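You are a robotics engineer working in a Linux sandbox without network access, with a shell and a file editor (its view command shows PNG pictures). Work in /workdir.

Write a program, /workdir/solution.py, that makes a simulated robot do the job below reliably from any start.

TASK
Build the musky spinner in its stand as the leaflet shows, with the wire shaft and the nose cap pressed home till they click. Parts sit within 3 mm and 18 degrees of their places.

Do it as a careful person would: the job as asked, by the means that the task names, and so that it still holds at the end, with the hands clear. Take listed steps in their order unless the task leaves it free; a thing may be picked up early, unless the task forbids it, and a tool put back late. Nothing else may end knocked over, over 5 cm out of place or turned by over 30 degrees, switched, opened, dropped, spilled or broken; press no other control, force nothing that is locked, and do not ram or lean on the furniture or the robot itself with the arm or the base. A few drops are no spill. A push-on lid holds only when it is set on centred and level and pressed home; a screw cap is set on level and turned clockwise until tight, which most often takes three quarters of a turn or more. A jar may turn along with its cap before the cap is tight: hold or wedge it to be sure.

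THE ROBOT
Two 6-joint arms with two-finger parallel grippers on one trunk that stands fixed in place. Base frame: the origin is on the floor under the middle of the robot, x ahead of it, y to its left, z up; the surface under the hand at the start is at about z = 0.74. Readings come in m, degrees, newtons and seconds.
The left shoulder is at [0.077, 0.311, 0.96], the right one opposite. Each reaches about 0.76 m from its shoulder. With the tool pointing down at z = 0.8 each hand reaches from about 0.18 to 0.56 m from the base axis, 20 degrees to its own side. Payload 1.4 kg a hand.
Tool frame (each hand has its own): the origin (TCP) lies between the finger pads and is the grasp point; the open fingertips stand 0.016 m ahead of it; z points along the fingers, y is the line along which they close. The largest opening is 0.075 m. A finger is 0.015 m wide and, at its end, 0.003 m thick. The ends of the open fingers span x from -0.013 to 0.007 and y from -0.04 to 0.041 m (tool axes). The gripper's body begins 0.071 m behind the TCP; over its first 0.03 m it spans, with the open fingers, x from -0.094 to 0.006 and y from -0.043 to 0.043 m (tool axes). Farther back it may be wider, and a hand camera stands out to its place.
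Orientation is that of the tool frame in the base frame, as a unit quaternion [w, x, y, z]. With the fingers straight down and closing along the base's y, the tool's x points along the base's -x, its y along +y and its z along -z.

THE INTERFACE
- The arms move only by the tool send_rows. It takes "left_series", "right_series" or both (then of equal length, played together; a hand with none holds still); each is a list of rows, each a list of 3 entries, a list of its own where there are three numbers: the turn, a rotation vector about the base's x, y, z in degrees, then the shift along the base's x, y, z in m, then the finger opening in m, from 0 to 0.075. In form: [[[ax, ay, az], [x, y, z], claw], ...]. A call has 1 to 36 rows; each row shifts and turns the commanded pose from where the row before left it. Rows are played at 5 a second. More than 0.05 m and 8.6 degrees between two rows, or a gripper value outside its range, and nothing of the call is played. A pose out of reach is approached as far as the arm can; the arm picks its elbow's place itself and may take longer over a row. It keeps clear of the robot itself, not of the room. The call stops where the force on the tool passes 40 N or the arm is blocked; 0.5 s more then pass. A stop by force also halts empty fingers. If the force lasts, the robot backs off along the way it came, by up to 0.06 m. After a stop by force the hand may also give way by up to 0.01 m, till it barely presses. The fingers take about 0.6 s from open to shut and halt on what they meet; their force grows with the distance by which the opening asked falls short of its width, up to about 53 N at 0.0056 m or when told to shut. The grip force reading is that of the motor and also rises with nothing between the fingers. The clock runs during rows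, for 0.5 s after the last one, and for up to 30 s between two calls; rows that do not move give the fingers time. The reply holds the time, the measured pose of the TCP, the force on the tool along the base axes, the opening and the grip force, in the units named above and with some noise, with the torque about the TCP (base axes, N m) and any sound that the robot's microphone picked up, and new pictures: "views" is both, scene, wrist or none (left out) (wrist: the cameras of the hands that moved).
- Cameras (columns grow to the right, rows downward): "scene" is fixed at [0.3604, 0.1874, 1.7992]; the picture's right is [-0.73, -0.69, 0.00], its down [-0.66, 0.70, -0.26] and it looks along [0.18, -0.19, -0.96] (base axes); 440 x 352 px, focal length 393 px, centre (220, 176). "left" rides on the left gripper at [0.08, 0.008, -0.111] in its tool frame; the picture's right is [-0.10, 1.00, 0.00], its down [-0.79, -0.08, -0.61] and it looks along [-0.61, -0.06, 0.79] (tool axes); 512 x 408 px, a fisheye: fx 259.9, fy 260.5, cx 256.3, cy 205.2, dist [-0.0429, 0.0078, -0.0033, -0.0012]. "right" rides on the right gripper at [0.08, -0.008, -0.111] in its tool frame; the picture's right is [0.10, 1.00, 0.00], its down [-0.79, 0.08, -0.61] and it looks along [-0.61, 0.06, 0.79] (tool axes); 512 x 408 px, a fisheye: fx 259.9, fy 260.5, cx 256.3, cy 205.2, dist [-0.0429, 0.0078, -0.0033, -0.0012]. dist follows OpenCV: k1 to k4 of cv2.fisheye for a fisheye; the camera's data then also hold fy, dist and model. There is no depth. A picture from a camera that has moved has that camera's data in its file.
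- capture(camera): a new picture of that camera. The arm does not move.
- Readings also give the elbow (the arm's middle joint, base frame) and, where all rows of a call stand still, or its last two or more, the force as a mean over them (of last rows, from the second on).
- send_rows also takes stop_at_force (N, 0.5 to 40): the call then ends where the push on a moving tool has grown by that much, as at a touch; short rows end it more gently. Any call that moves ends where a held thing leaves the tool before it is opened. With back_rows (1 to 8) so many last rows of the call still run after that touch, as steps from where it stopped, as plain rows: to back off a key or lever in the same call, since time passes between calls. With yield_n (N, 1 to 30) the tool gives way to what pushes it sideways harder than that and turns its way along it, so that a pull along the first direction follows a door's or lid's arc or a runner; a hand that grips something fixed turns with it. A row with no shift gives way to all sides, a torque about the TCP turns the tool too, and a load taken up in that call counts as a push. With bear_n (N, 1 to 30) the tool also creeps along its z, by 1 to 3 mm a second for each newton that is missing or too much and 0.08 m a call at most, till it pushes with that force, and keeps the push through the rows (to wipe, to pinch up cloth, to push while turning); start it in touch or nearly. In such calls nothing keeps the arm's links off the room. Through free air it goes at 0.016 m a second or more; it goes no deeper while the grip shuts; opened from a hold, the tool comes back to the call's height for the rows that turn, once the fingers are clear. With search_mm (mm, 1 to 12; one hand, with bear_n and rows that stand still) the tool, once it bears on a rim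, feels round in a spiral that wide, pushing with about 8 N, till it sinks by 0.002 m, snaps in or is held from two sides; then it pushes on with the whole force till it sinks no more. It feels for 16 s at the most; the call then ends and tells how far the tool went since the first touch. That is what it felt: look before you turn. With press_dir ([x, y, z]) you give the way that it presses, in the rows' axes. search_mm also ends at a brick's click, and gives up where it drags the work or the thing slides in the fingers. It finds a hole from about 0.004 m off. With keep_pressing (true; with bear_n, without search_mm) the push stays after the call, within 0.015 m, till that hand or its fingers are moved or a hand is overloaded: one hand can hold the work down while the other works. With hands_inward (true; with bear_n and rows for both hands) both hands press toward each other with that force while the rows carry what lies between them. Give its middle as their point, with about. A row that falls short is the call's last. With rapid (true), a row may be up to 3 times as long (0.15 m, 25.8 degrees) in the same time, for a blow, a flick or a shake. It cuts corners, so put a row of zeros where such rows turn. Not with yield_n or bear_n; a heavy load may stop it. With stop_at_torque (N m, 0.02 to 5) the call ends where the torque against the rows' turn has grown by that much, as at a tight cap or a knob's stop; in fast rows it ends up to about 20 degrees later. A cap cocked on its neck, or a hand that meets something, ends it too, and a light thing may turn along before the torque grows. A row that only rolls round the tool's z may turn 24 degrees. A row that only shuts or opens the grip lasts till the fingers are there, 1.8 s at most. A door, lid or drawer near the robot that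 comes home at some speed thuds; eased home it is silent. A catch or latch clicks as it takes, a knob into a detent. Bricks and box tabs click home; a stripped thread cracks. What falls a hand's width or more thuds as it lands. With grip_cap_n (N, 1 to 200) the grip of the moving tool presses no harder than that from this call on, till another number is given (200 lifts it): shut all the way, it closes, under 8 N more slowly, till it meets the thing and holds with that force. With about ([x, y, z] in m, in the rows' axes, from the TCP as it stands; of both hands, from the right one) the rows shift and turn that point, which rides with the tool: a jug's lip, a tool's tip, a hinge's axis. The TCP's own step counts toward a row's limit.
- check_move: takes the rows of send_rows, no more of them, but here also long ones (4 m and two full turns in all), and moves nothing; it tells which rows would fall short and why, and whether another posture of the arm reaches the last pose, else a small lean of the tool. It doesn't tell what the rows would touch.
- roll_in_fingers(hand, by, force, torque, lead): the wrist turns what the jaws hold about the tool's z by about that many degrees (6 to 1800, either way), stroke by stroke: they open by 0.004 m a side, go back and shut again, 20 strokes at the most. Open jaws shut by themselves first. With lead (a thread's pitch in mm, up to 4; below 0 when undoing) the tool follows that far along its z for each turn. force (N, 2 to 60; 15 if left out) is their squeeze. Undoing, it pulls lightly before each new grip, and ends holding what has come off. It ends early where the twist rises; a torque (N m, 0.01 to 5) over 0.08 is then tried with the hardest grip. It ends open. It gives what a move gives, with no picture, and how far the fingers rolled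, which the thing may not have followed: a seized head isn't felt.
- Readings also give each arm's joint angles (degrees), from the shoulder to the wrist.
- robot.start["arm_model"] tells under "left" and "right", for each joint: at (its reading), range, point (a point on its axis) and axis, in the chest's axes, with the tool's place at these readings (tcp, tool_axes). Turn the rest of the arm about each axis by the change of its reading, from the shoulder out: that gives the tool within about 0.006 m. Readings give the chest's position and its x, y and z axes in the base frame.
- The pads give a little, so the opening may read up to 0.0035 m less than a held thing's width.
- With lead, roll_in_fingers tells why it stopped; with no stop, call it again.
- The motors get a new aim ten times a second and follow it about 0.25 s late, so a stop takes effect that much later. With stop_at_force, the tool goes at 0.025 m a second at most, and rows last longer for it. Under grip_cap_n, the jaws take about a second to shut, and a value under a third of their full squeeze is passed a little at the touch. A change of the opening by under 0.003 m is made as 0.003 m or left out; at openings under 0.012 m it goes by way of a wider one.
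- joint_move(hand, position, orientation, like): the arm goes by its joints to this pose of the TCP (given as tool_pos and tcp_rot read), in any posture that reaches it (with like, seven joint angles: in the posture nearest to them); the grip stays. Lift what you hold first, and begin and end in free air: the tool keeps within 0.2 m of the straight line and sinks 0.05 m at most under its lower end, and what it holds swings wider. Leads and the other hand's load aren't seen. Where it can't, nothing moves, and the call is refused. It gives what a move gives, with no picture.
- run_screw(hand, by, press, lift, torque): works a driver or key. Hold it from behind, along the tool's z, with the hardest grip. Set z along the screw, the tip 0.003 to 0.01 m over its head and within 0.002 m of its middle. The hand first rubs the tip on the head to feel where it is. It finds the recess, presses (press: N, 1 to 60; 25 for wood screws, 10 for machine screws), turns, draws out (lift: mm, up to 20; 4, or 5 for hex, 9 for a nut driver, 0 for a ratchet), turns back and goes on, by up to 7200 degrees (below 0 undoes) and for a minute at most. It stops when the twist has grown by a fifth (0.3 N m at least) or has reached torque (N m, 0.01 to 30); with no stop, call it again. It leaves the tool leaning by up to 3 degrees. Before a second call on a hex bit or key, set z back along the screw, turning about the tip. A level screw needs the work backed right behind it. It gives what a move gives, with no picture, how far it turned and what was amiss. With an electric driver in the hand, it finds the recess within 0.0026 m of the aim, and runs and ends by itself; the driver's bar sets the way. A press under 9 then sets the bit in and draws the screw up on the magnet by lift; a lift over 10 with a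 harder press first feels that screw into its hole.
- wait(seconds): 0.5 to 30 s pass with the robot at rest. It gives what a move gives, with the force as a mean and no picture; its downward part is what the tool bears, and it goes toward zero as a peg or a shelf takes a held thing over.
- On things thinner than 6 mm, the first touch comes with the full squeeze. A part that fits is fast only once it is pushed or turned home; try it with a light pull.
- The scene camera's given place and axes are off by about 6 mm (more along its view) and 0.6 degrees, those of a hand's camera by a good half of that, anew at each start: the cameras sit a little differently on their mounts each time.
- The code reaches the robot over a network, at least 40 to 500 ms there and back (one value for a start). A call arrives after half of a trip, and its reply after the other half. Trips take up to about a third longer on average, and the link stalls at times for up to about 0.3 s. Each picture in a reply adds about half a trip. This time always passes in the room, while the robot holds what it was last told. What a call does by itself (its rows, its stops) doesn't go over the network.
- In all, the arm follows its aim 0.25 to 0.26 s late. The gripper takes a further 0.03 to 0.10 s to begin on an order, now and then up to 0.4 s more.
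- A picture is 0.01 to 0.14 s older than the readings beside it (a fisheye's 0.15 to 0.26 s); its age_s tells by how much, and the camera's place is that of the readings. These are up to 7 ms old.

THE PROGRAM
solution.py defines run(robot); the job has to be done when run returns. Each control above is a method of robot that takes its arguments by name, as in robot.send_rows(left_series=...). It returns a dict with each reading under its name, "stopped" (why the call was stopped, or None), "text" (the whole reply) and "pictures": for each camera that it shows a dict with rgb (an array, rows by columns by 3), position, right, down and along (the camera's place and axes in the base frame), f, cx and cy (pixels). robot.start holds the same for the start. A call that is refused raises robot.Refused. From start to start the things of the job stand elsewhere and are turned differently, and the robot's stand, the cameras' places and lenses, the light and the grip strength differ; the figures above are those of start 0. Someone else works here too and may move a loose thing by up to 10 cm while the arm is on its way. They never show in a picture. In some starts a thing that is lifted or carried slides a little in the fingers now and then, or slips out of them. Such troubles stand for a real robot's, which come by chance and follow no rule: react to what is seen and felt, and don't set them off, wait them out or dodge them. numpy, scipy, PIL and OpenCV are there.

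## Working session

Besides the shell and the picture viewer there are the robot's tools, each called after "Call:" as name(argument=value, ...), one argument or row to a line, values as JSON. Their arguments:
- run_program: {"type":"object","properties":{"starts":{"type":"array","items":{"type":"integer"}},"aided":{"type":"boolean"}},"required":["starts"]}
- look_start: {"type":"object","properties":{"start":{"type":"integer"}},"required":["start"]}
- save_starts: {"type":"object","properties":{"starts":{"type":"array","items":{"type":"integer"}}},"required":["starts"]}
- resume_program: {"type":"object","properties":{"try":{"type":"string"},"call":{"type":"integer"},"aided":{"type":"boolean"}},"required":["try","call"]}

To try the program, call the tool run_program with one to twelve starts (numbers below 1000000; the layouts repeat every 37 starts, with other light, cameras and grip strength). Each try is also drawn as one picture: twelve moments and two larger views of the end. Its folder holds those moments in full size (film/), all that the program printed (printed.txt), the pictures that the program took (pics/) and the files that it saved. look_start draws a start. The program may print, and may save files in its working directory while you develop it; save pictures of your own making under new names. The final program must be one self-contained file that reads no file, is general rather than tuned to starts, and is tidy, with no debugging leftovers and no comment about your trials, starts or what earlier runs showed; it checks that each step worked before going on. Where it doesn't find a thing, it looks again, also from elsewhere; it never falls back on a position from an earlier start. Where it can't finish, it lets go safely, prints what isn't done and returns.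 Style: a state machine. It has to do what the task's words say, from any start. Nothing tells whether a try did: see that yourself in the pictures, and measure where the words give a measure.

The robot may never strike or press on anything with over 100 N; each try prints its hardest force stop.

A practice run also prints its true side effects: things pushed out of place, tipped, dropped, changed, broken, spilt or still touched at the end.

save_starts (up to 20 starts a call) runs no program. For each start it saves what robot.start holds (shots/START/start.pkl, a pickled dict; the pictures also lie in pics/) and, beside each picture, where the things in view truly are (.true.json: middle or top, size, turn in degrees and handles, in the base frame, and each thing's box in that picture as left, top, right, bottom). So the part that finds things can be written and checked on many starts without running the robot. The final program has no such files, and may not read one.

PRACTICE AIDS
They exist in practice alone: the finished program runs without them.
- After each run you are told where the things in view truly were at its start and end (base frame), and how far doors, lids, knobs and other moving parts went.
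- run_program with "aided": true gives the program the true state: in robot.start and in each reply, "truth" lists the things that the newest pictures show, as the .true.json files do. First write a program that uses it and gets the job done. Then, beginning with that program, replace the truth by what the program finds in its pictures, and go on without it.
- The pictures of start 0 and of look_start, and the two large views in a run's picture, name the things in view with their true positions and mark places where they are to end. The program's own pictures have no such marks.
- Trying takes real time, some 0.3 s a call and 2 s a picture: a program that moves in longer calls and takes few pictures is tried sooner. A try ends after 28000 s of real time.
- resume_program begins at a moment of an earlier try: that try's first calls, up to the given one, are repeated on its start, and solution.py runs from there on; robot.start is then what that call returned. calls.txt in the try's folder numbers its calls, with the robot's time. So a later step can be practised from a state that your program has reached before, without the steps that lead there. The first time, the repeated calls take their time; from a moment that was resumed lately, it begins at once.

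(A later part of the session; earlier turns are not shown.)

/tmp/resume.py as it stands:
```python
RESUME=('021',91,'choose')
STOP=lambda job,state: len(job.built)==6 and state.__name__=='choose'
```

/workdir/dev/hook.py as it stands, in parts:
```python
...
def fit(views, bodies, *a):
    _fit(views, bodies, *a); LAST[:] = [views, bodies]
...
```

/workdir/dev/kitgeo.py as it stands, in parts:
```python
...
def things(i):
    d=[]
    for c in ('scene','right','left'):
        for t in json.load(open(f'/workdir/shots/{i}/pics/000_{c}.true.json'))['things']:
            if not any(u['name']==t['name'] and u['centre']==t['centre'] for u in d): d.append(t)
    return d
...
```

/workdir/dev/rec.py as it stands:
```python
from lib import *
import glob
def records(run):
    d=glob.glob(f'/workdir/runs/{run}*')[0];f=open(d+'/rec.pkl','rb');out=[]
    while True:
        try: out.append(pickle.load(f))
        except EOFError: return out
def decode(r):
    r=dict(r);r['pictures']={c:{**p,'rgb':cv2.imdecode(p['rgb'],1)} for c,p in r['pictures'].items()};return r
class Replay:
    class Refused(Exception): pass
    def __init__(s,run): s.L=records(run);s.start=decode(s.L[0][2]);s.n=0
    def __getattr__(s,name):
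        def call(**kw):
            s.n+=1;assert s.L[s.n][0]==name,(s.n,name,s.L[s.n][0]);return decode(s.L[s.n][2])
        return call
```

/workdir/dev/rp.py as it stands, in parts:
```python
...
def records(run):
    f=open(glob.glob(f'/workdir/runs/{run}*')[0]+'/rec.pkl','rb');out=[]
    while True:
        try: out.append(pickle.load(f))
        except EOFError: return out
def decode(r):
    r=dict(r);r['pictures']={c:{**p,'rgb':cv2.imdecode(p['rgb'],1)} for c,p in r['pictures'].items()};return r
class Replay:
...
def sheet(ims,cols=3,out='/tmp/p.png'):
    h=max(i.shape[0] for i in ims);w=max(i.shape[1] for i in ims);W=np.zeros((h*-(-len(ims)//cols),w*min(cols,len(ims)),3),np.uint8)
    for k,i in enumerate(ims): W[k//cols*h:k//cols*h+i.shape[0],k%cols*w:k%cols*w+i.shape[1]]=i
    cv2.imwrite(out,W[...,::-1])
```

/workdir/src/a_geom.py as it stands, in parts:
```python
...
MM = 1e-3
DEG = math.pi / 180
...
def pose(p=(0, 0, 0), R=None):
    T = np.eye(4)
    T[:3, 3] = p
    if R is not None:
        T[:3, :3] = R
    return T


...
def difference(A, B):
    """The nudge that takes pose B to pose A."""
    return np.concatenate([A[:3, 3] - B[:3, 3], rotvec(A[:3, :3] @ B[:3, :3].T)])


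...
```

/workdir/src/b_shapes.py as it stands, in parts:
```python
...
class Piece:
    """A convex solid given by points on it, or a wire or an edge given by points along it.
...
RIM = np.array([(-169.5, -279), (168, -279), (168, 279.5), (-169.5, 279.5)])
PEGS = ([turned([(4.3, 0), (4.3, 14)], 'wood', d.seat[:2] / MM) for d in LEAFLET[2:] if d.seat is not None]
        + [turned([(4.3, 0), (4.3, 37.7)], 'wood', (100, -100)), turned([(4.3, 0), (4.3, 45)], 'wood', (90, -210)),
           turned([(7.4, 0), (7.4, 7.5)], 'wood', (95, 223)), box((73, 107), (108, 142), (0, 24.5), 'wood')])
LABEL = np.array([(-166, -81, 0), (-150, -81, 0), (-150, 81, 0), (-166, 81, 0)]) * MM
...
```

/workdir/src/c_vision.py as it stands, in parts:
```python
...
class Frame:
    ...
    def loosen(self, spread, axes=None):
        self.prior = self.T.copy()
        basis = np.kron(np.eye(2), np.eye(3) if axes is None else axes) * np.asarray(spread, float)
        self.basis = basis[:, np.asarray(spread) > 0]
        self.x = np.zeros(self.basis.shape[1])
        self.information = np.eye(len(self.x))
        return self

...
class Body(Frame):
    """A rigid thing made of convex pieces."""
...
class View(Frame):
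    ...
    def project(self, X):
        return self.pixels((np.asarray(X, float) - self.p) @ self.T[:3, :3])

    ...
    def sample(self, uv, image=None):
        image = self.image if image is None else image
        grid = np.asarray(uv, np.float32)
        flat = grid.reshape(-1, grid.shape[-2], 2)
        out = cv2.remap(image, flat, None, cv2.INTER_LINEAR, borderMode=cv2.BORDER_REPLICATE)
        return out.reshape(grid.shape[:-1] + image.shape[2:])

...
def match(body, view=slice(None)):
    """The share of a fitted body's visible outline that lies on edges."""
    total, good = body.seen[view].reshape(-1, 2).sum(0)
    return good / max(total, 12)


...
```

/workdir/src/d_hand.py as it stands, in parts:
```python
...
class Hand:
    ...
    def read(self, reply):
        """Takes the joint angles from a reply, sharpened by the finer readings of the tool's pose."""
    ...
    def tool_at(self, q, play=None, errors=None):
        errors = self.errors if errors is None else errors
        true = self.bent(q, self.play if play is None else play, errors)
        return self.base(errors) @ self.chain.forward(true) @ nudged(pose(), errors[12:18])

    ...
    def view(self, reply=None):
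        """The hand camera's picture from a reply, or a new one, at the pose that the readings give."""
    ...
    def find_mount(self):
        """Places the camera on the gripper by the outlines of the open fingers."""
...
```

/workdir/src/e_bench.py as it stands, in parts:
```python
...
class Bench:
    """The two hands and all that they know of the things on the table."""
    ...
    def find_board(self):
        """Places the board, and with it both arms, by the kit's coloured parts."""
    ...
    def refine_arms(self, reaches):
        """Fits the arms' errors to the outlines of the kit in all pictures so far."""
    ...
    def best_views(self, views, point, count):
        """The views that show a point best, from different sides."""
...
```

View /tmp/p.png

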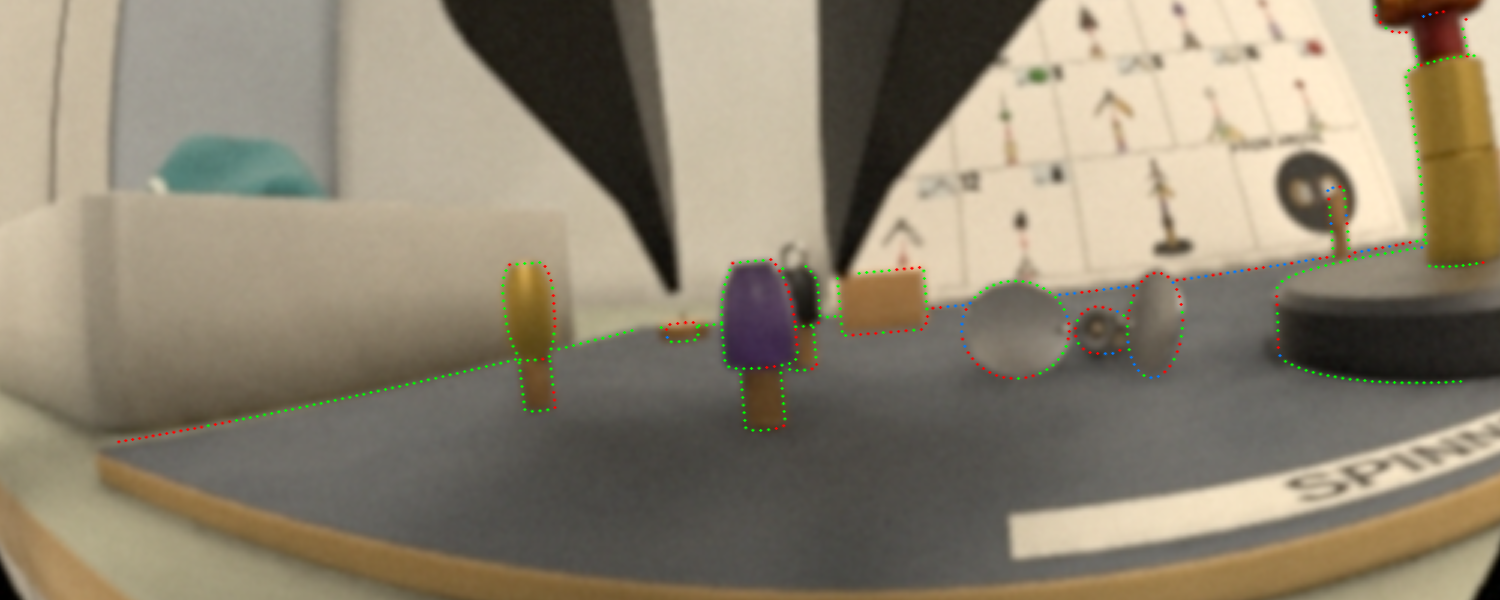

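```bash
cd /workdir/dev && cat g3.py g1.py; ls ../runs | tr '\n' ' '
```

```text
from g1 import *
# bundle: every known piece free in xy,z; views free; per run
res={}
for run in sys.argv[1:]:
    b=survey(run);views=b.views
    for D in (STAND,SKIRT,LARGE_SPOON):
        m,body=b.search(D,views);b.things[D]=body
    names=[];bodies=[]
    for D,bd in b.things.items():
        names.append(D.name);bodies.append(Body(bd.pieces,bd.T,[.0005]*3+[0,0,0]) if D.seat is not None else bd)
    for k,p in enumerate(PEGS):
        c=p.points.mean(0);names.append('peg%d %s'%(k,(c*1e3).round()));bodies.append(Body([Piece((p.points-c)/MM,p.colour)],pose(c),[.002,.002,.001,0,0,0.02*(k==len(PEGS)-1)]))
    for v in views:
        v.T=v.hand.tool_at(v.q,v.play)@v.hand.mount;v.loosen([.001]*3+[.2*DEG]*3)
    fit(views,bodies,(3,2,1.5,1.5))
    for n,bd in zip(names,bodies): res.setdefault(n,[]).append(np.r_[(bd.p-bd.prior[:3,3])*1e3,match(bd)])
    print(run,np.sqrt(np.mean([(difference(v.T,v.prior)*[1e3,1e3,1e3,57.3,57.3,57.3])**2 for v in views],0)))
np.set_printoptions(precision=1)
for n,r in res.items(): print('%-30s'%n,*[np.round(x[:3],1) for x in r],np.round([x[3] for x in r],2).tolist())
from rec import *
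import time,io,contextlib
import kitgeo
def boardT(st):
    d=kitgeo.things(st%37 if st>39 else st);g=lambda n:[t for t in d if t['name']==n]
    P=[];M=[]
    for n,D in (('bullet weight',BULLET),('brass body',BODY),('nose cap',NOSE),('wire shaft',SHAFT)):
        if g(n): P.append(g(n)[0]['centre'][:2]);M.append(D.seat[:2])
    P=np.array(P);M=np.array(M)
    def fitT(P,M):
        Pc=P-P.mean(0);Mc=M-M.mean(0);a=np.arctan2((Mc[:,0]*Pc[:,1]-Mc[:,1]*Pc[:,0]).sum(),(Mc*Pc).sum())
        R=yawed(a);return pose(np.r_[P.mean(0)-R[:2,:2]@M.mean(0),.749],R)
    T=fitT(P,M)
    for t in g('glass bead'):
        p=apply(inverse(T),t['centre']);D=min((GREEN,WHITE,FIRST_RED,SECOND_RED),key=lambda D:np.linalg.norm(D.seat[:2]-p[:2]))
        P=np.vstack([P,t['centre'][:2]]);M=np.vstack([M,D.seat[:2]])
    return fitT(P,M)
def truth(st):
    T=boardT(st);out={}
    for t in kitgeo.things(st%37 if st>39 else st):
        D={'wire stand':STAND,'silicone skirt':SKIRT,'large twin spoon':LARGE_SPOON,'small twin spoon':SMALL_SPOON}.get(t['name'])
        if D: out[D]=(apply(inverse(T),t['centre']),t['yaw'],t['tilt'])
    return out
def survey(run):
    b=Bench(Replay(run));b.first_look();b.find_board();b.refine_arms((6,4,3,2,1.5));b.refine_arms((3,2,1.5));b.views+=b.scan();b.refine_arms((3,2,1.5));return b
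if __name__=='__main__':
  for run in sys.argv[1:]:
    st=int(run.split('start')[1]);t=time.time();b=survey(run);print(run,'survey',time.time()-t);tr=truth(st);ims=[]
    for D in (STAND,SKIRT,LARGE_SPOON,SMALL_SPOON):
        print('   places',np.linalg.norm((np.array(b.likely_places(D,b.views,5))-tr[D][0])[:,:2],axis=1)*1e3) if D in tr else 0;t=time.time();m,body=b.search(D,b.views)
        print(' ',D.name,'match %.2f'%m,'t %.1f'%(time.time()-t),'mid',middle_of(body)*1e3,'truth',tr[D][0]*1e3 if D in tr else None,'tilt %.0f'%(angle_between(body.T[:3,2],UP)/DEG),tr.get(D,[0,0,0])[2])
        b.things[D]=body
        for v in b.best_views(b.views,middle_of(body),3): ims.append(draw(v,[body]+b.scenery(D),middle_of(body),half=45 if D is not STAND else 90,s=3 if D is not STAND else 1.5))
    sheet(ims,6,f'/tmp/m{st}.png')
003_start0 004_start0 005_start1 006_start1 007_start1 008_start0 008_start5 008_start7 009_start0 009_start7 010_start7 011_start0 011_start2 011_start3 012_start0 013_start0 014_start0 015_start0 016_start0 017_start0 018_start0 019_start0 020_start0 021_start0 022_start0 
```

```bash
cd /workdir/dev && cat >> rp.py <<'EOF'
def survey_of(run,upto=32):
    L=records(run);R=REC[0]=Replay(run);b=Bench(R);H={h.name:h for h in b.hands};views=[]
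    for k,(name,kw,r) in enumerate(L[1:upto+1]):
        r=decode(r)
        if name=='capture':
            h=H[kw['camera']];h.robot=type('C',(),{'capture':lambda s,camera:r})();h.find_mount();h.robot=R
        else:
            h=H['left' if 'left_series' in kw else 'right'];h.read(r)
            if r['pictures']: views.append(h.view(r))
    b.views=views[:12];b.find_board();b.refine_arms((6,4,3,2,1.5));b.refine_arms((3,2,1.5));b.views=views;b.refine_arms((3,2,1.5));return b
EOF
cat > i3.py <<'EOF'
from rp import *
res={}
def line(a,b,n=20): return np.linspace(a,b,n)
for run in ('011_start0','011_start2','011_start3','019'):
    b=survey_of(run,33 if run[:3]=='011' else 32);views=b.views
    bodies=[];names=[]
    for D,bd in b.things.items(): names.append(D.name);bodies.append(Body(bd.pieces,bd.T,[.0003]*3+[0,0,0]))
    for k,p in enumerate(PEGS):
        c=p.points.mean(0);names.append('peg%d %s'%(k,(c*1e3).round()));bodies.append(Body([Piece((p.points-c)/MM,p.colour)],pose(c),[.001,.001,.001,0,0,0]))
    for nm,C in (('rim',np.column_stack([RIM,np.zeros(4)])),('label',LABEL/MM)):
        for a,c in zip(C,np.roll(C,-1,0)):
            m=(a+c)/2;names.append('%s %s'%(nm,m));bodies.append(Body([Piece(line(a-m,c-m)*.94,'x','edge')],pose(m*MM),[.002*(a[0]==c[0]),.002*(a[1]==c[1]),.001,0,0,.003*(abs(a-c).max()>50)],weight=.5))
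    for v in views: v.T=v.hand.tool_at(v.q,v.play)@v.hand.mount;v.loosen([.001]*3+[.2*DEG]*3)
    fit(views,bodies,(4,3,2,1.5,1.5))
    for n,bd in zip(names,bodies): res.setdefault(n,[]).append(np.r_[(bd.p-bd.prior[:3,3])*1e3,match(bd),difference(bd.T,bd.prior)[5]/DEG])
    if run=='019':
        X=np.stack(np.meshgrid(np.arange(-.185,-.135,.0004),np.arange(-.11,.11,.0004),[0.],indexing='ij'),-1)[:,:,0]
        vs=b.best_views(views,np.array([-.158,0,0]),3)
        sheet([np.clip(v.sample(v.project(X))*1.5,0,255).astype(np.uint8) for v in vs],1)
np.set_printoptions(precision=1)
for n,r in res.items(): print('%-30s'%n,*[np.round(x[:3],1) for x in r],np.round([x[3] for x in r],2).tolist(),np.round([x[4] for x in r],2).tolist() if n[:3] in('rim','lab') else '')
EOF
python3 i3.py
```

```text
Traceback (most recent call last):
  File "/workdir/dev/i3.py", line 5, in <module>
    b=survey_of(run,33 if run[:3]=='011' else 32);views=b.views
  File "/workdir/dev/rp.py", line 29, in survey_of
    L=records(run);R=REC[0]=Replay(run);b=Bench(R);H={h.name:h for h in b.hands};views=[]
                            ~~~~~~^^^^^
  File "/workdir/dev/rp.py", line 14, in __init__
    L=records(run);s.start=decode(L[0][2]);s.L={r['n']:(a,k,r) for a,k,r in L[1:]};s.n=n;s.t=0
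                                                ~^^^^^
KeyError: 'n'
```

View /tmp/p.png

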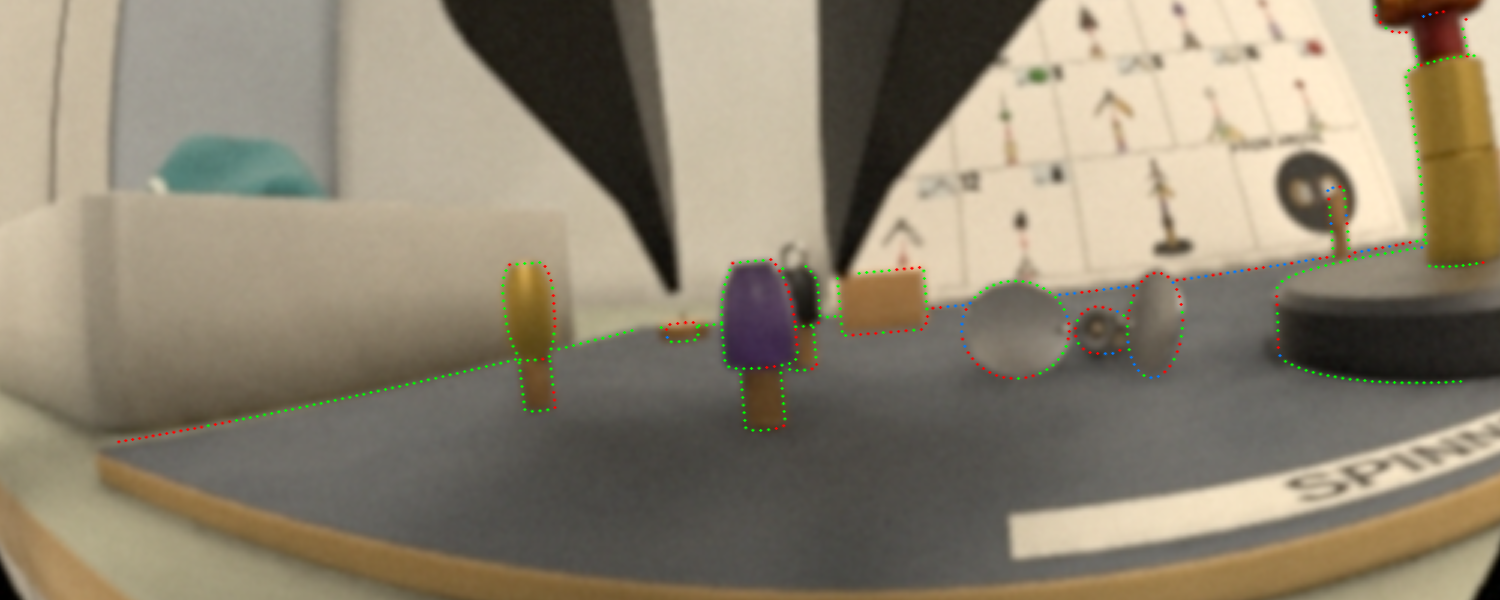

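```bash
cd /workdir && wc -l src/*.py dev/*.py && cat build.sh go.sh
```

```text
   159 src/a_geom.py
   158 src/b_shapes.py
   302 src/c_vision.py
   311 src/d_hand.py
   335 src/e_bench.py
    81 src/f_plan.py
   275 src/g_job.py
    24 dev/an2.py
     8 dev/an2b.py
    11 dev/an3.py
     6 dev/an3b.py
     9 dev/an4.py
    23 dev/an6.py
    52 dev/base0.py
    75 dev/cal1.py
    59 dev/cal2.py
    37 dev/f1.py
     9 dev/f2.py
    50 dev/f3.py
    32 dev/f4.py
    32 dev/f5.py
    20 dev/f6.py
    26 dev/f7.py
    22 dev/f8.py
    34 dev/g1.py
     8 dev/g2.py
    19 dev/g3.py
    16 dev/g4.py
    15 dev/g5.py
    10 dev/g6.py
    17 dev/g7.py
    11 dev/h1.py
     9 dev/h2.py
     9 dev/h3.py
     9 dev/h4.py
     9 dev/h5.py
   110 dev/hook.py
     6 dev/i1.py
     9 dev/i2.py
    21 dev/i3.py
    17 dev/kin0.py
    25 dev/kitgeo.py
    24 dev/lib.py
    15 dev/mont.py
    34 dev/mv0.py
     7 dev/p1.py
    11 dev/pack.py
    21 dev/plot.py
    15 dev/reach.py
    16 dev/rec.py
    37 dev/rp.py
    23 dev/shapefit.py
    43 dev/shp.py
    11 dev/t1.py
    42 dev/t2.py
    13 dev/t3.py
    14 dev/t4.py
    11 dev/t5.py
    43 dev/vis0.py
    24 dev/x1.py
    19 dev/x2.py
    34 dev/x3.py
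    22 dev/x4.py
    25 dev/x5.py
    16 dev/x6.py
    48 dev/x7.py
  3038 total
#!/bin/bash
# usage: build.sh [extra files]  -> solution.py
cd /workdir; cat src/[a-y]_*.py "$@" > solution.py; python -m py_compile solution.py
#!/bin/bash
# go.sh run call state [stop-expression]: build a resuming solution
echo "RESUME=('$1',$2,'$3')" > /tmp/resume.py
[ -n "$4" ] && echo "STOP=lambda job,state: $4" >> /tmp/resume.py
./build.sh dev/hook.py /tmp/resume.py
```

```bash
cd /workdir && cat src/a_geom.py src/b_shapes.py
```

```text
"""Builds a musky spinner on its stand with two arms and their hand cameras."""
import copy
import functools
import heapq
import itertools
import math
import re

import cv2
import numpy as np
from scipy.spatial import ConvexHull, cKDTree
from scipy.spatial.transform import Rotation

cv2.setNumThreads(1)
MM = 1e-3
DEG = math.pi / 180
UP = np.array([0.0, 0.0, 1.0])


# ---------------------------------------------------------------- geometry

def unit(v):
    v = np.asarray(v, float)
    return v / (np.linalg.norm(v, axis=-1, keepdims=True) + 1e-12)


def cross(a, b):
    a, b = np.asarray(a, float), np.asarray(b, float)
    return a[..., [1, 2, 0]] * b[..., [2, 0, 1]] - a[..., [2, 0, 1]] * b[..., [1, 2, 0]]


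def rot(v):
    """Rotation matrix of a rotation vector."""
    return cv2.Rodrigues(np.array(v, float))[0]


def rotvec(R):
    """Rotation vector of a rotation matrix."""
    v = 0.5 * np.array([R[2, 1] - R[1, 2], R[0, 2] - R[2, 0], R[1, 0] - R[0, 1]])
    s, c = math.sqrt(v @ v), 0.5 * (R[0, 0] + R[1, 1] + R[2, 2] - 1)
    if c < -0.9:
        return Rotation.from_matrix(R).as_rotvec()
    return v * (math.atan2(s, c) / s) if s > 1e-9 else v


def pose(p=(0, 0, 0), R=None):
    T = np.eye(4)
    T[:3, 3] = p
    if R is not None:
        T[:3, :3] = R
    return T


def inverse(T):
    return pose(-T[:3, :3].T @ T[:3, 3], T[:3, :3].T)


def apply(T, X):
    return np.asarray(X, float) @ T[:3, :3].T + T[:3, 3]


def shifted(T, d):
    return pose(T[:3, 3] + d, T[:3, :3])


def nudged(T, d):
    """T shifted by d[:3] and turned about its own origin by d[3:], both in world axes."""
    return pose(T[:3, 3] + d[:3], rot(d[3:]) @ T[:3, :3])


def difference(A, B):
    """The nudge that takes pose B to pose A."""
    return np.concatenate([A[:3, 3] - B[:3, 3], rotvec(A[:3, :3] @ B[:3, :3].T)])


def yawed(angle):
    return rot([0, 0, angle])


def yaw_of(v):
    return math.atan2(v[1], v[0])


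def wrap(angle, period=2 * math.pi):
    return (angle + period / 2) % period - period / 2


def angle_between(a, b):
    return math.acos(np.clip(unit(a) @ unit(b), -1, 1))


def turn_onto(a, b):
    """The smallest rotation that takes direction a to direction b."""
    return rot(unit(cross(a, b)) * angle_between(a, b))


def tool_axes(heading, pitch, roll=0.0):
    """Fingers leaning from straight down toward the heading by the pitch; the camera is behind."""
    return yawed(heading) @ rot([0, -pitch, 0]) @ np.diag([-1.0, 1.0, -1.0]) @ yawed(roll)


class Chain:
    """Kinematics of one arm."""
    REST = np.radians([0, 0, 90, 0, 90, 0])
    LOW = np.radians([-140, -60, 20, -84, 6, -114])
    HIGH = np.radians([165, 114, 171, 84, 174, 114])

    def __init__(self, side):
        y = 0.3 * side
        self.side = side
        self.points = np.array([[.06, y, .96], [.08, y, .96], [.08, y, 1.224],
                                [.325, y, 1.284], [.399, y, 1.3235], [.4343, y, 1.284]])
        self.axes = np.array([[0, 0, -side], [0, 1, 0], [0, 1, 0],
                              [0, 1, 0], [0, 0, side], [-side, 0, 0]], float)
        self.tool = pose([.5654, y, 1.24], [[0, 0, 1], [0, 1, 0], [-1, 0, 0]])

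    def links(self, q):
        """The tool's pose, a point on each joint's axis, and the axes."""
        R, t = np.eye(3), np.zeros(3)
        points, axes = np.empty((6, 3)), np.empty((6, 3))
        for j in range(6):
            points[j], axes[j] = R @ self.points[j] + t, R @ self.axes[j]
            R = R @ rot(self.axes[j] * (q[j] - self.REST[j]))
            t = points[j] - R @ self.points[j]
        return pose(t, R) @ self.tool, points, axes

    def forward(self, q):
        return self.links(q)[0]

    def jacobian(self, q):
        T, points, axes = self.links(q)
        return T, np.vstack([cross(axes, T[:3, 3] - points).T, axes.T])

    def bearing(self, p):
        """Heading from the shoulder to a point."""
        return yaw_of(np.asarray(p)[:2] - self.points[0, :2])

    def strain(self, q):
        """A cost that grows as the joints near the ends of their ranges."""
        return float((((2 * q - self.LOW - self.HIGH) / (self.HIGH - self.LOW)) ** 4).sum())

    def solve(self, T, q=None, slack=0.0):
        """Joint angles that put the tool at T, or None."""
        if q is None:
            q = np.array([-self.side * self.bearing(T[:3, 3]), .5, 1.6, .6, 1.57, 0])
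        weight = np.array([1, 1, 1, .2, .2, .2])
        last = np.inf
        for step in range(40):
            now, J = self.jacobian(q)
            error, J = difference(T, now) * weight, J * weight[:, None]
            size = math.sqrt(error @ error)
            if size < 1e-5:
                return q
            if step > 8 and size > 0.97 * last:
                break
            last = size
            d = np.linalg.solve(J.T @ J + 1e-5 * np.eye(6), J.T @ error)
            q = np.clip(q + d * min(1, 0.5 / np.abs(d).max()), self.LOW - slack, self.HIGH + slack)
        return None


# ---------------------------------------------------------------- shapes (sizes in mm)

class Piece:
    """A convex solid given by points on it, or a wire or an edge given by points along it.

    A piece without a colour only hides others. zone tells which points of its outline can be trusted."""

    def __init__(self, points, colour, kind='solid', zone=None):
        self.points = np.asarray(points, float) * MM
        self.colour, self.kind, self.zone = colour, kind, zone
        self.bulge = 0.25 * np.ptp(self.points, axis=0).min()

    def skin(self):
        """Points a few millimetres apart all over the piece."""
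        if self.kind != 'solid':
            return self.points
        step = np.clip(np.ptp(self.points, axis=0).max() / 8, 3 * MM, 12 * MM)
        cloud = []
        for a, b, c in self.points[ConvexHull(self.points).simplices]:
            n = int(2 * max(np.linalg.norm(b - a), np.linalg.norm(c - a), np.linalg.norm(c - b)) / step) + 1
            cloud += [a + (b - a) * i / n + (c - a) * j / n for i in range(n + 1) for j in range(n + 1 - i)]
        cloud = np.array(cloud)
        cloud = cloud[np.argsort(-np.linalg.norm(cloud - cloud.mean(0), axis=1))]
        return cloud[np.unique(np.floor(cloud / step), axis=0, return_index=True)[1]]

    def faces(self):
        return np.unique(ConvexHull(self.points).equations.round(5), axis=0)

    def placed(self, T):
        return Piece(apply(T, self.points) / MM, self.colour, self.kind)

    def distance(self, X):
        """A lower bound of the distances of points from this solid."""
        return (self.faces[:, :3] @ X.T + self.faces[:, 3:]).max(0)


def turned(profile, colour, at=(0, 0), sides=24):
    """A solid of revolution about z; the profile lists (radius, height)."""
    a = np.arange(sides) * 2 * math.pi / sides
    grow = 2 / (1 + math.cos(math.pi / sides))
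    rings = [np.column_stack([at[0] + grow * r * np.cos(a), at[1] + grow * r * np.sin(a), np.full(sides, z)])
             for r, z in profile]
    return Piece(np.vstack(rings), colour)


def box(x, y, z, colour):
    return Piece(list(itertools.product(x, y, z)), colour)


def near_tips(X):
    return X[:, 2] > -0.028


FINGER = [[(7, .2, 13.7), (-4.5, 0, 13.7), (7, 2.7, 13.7), (-4.4, 2.7, 13.7)],
          [(7.1, .3, -9.4), (-24.9, .6, -9.4), (6.4, 7.1, -9.4), (-24.7, 7.1, -9.4)],
          [(7.1, 2, -40), (-52.6, 2.8, -40), (7.5, 17.2, -40), (-52, 17.2, -40)],
          [(7.5, 1, -68), (-80, 1, -68), (7.5, 30, -68), (-80, 30, -68), (7.5, 28, -54), (-60, 28, -54)]]
FINGER_PIECES = [Piece(a + b, None) for a, b in zip(FINGER, FINGER[1:])]
PALM = box((-94, 8), (-46, 46), (-102, -63), None)
HAND_PIECES = [PALM, box((-78, -10), (-34, 34), (-145, -102), None), box((-10, 80), (-13, 13), (-126, -110), None)]
PAD = np.array([2.0, 0.0, 8.2]) * MM


def gripper(opening):
    """The fingers and the palm in the tool's frame."""
    pieces = [PALM]
    for side, (k, piece) in itertools.product((1, -1), enumerate(FINGER_PIECES)):
        points = (piece.points + [0, opening / 2, 0]) * [1, side, 1] / MM
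        pieces.append(Piece(points, 'black' if k < 2 else None, zone=near_tips))
    return pieces


def bead(colour):
    return [turned([(r, 6 + side * z) for r, z in ((3.8, 6), (5.6, 4), (6.5, 2), (6.8, 0)) for side in (1, -1)],
                   colour)]


def twin_spoon(length, width, colour):
    """A hub with its foot at the origin and two blades that hang from it in the xz plane."""
    pieces = [turned([(5.4, 0), (6, .6), (6, 15.4), (5.4, 16)], 'steel')]
    a, flare = np.arange(32)[:, None] * math.pi / 16, 34.2 * DEG
    for side in (1, -1):
        along = np.array([side * math.sin(flare), 0, -math.cos(flare)])
        normal = np.array([side * math.cos(flare), 0, math.sin(flare)])
        rim = np.cos(a) * along * length / 2 + np.sin(a) * [0, width / 2, 0]
        middle = np.array([side * 8.1, 0, 2.2]) + along * length / 2
        pieces.append(Piece(np.vstack([middle + rim, middle + .7 * rim + .8 * normal,
                                       middle + .7 * rim - .8 * normal]), colour))
    return pieces


class Design:
    """What is known of a part before it is seen. Its origin is at its foot, z along its bore.

    pinch: the height at which it is gripped, and its width there. rests: its tilts at rest, in degrees."""

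    def __init__(self, name, pieces, height, pinch, seat=None, rests=(0, 90), bladed=False):
        self.name, self.pieces, self.bladed = name, pieces, bladed
        self.height, self.pinch_height, self.width = height * MM, pinch[0] * MM, pinch[1] * MM
        self.seat = None if seat is None else np.array(seat) * MM
        self.rests, self.colour = rests, pieces[bladed].colour


WIRE_LENGTH = 201 * MM
STAND = Design('stand', [turned([(11.8, 16), (11.8, 61.3), (11.1, 62)], 'brass'),
                         turned([(54.4, 0), (54.4, 15), (53.4, 16)], 'black', sides=48)], 62, (50, 24), rests=(0,))
SHAFT = Design('wire shaft', [turned([(7.6, 0), (7.6, 10.5), (6.6, 11.5)], 'red'),
                              turned([(3.4, -12), (3.4, 0)], 'steel'), turned([(3.4, -18.5), (3.4, -12)], None),
                              Piece([(0, 0, z) for z in np.linspace(14, WIRE_LENGTH / MM, 48)], 'steel', 'wire')],
               11.5, (9.5, 16), (90, 125, 24.5), rests=(88,))
SKIRT = Design('skirt', [turned([(14.5, 0), (16.6, 3), (15.4, 15), (12, 27), (7.6, 38)], 'orange'),
                         turned([(7, 38), (7, 47.3), (6.3, 48)], 'black')],
               48, (45.5, 14), rests=(0, 100))
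BULLET = Design('bullet weight', [turned([(7.2, 0), (7.8, 1), (7.8, 9), (7.3, 14), (6.2, 18), (4.3, 22)], 'purple')],
                22, (9, 16), (-90, 130, 14))
BODY = Design('brass body', [turned([(4.1, 0), (5.6, 4), (6.7, 9), (7, 18), (6.6, 22), (4.9, 26)], 'brass')],
              26, (15, 14), (-70, 200, 14))
FIRST_RED = Design('first red bead', bead('red'), 12, (6.5, 14), (-100, -130, 14))
SECOND_RED = Design('second red bead', bead('red'), 12, (6.5, 14), (-30, -200, 14))
GREEN = Design('green bead', bead('green'), 12, (6.5, 14), (-100, -200, 14))
WHITE = Design('white bead', bead('white'), 12, (6.5, 14), (-30, -130, 14))
LARGE_SPOON = Design('large twin spoon', twin_spoon(46.3, 32.4, 'brass'), 16, (12, 12), rests=(0, 110), bladed=True)
SMALL_SPOON = Design('small twin spoon', twin_spoon(34.1, 24.6, 'silver'), 16, (12, 12), rests=(104, 0), bladed=True)
NOSE = Design('nose cap', [turned([(6, 0), (6.7, .7), (6.9, 13.3), (4.2, 18.2)], 'black'),
                           turned([(3, 18.2), (4.5, 22), (2, 26)], None, sides=8)], 26, (8.5, 14), (-10, 140, 14))
LEAFLET = [SHAFT, SKIRT, BULLET, FIRST_RED, BODY, GREEN, LARGE_SPOON, WHITE, SECOND_RED, SMALL_SPOON, NOSE]

# The kit's board gives the frame of the work: its top's middle is the origin, x leads away from the robot.
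BOARD = np.array([170, 280]) * MM
TABLE = -9 * MM
RIM = np.array([(-169.5, -279), (168, -279), (168, 279.5), (-169.5, 279.5)])
PEGS = ([turned([(4.3, 0), (4.3, 14)], 'wood', d.seat[:2] / MM) for d in LEAFLET[2:] if d.seat is not None]
        + [turned([(4.3, 0), (4.3, 37.7)], 'wood', (100, -100)), turned([(4.3, 0), (4.3, 45)], 'wood', (90, -210)),
           turned([(7.4, 0), (7.4, 7.5)], 'wood', (95, 223)), box((73, 107), (108, 142), (0, 24.5), 'wood')])
LABEL = np.array([(-166, -81, 0), (-150, -81, 0), (-150, 81, 0), (-166, 81, 0)]) * MM
FIELD = np.array([(-185, -292, -9), (225, -292, -9), (225, 292, -9), (-185, 292, -9)]) * MM
# Room left for what stands beside and behind the board.
KEEP_OUT = [box((-200, 200), (297, 700), (-20, 75), None), box((-200, 200), (325, 700), (-20, 130), None),
            box((-160, 160), (-700, -298), (-20, 56), None), box((240, 600), (-400, 400), (-20, 300), None)]


def ground(X):
    """The height of the board or the table under points."""
    return np.where((np.abs(np.asarray(X)[..., :2]) < BOARD).all(-1), 0.0, TABLE)


def board_edges(eye):
    """The top edges of the board that show against the table from there."""
    pieces = []
    for a, b in zip(RIM, np.roll(RIM, -1, 0)):
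        if (eye[:2] / MM - a) @ [(b - a)[1], -(b - a)[0]] < 0:
            line = a + (b - a) * np.linspace(0.02, 0.98, 20)[:, None]
            pieces.append(Piece(np.column_stack([line, np.zeros(20)]), 'board', 'edge'))
    return pieces
```

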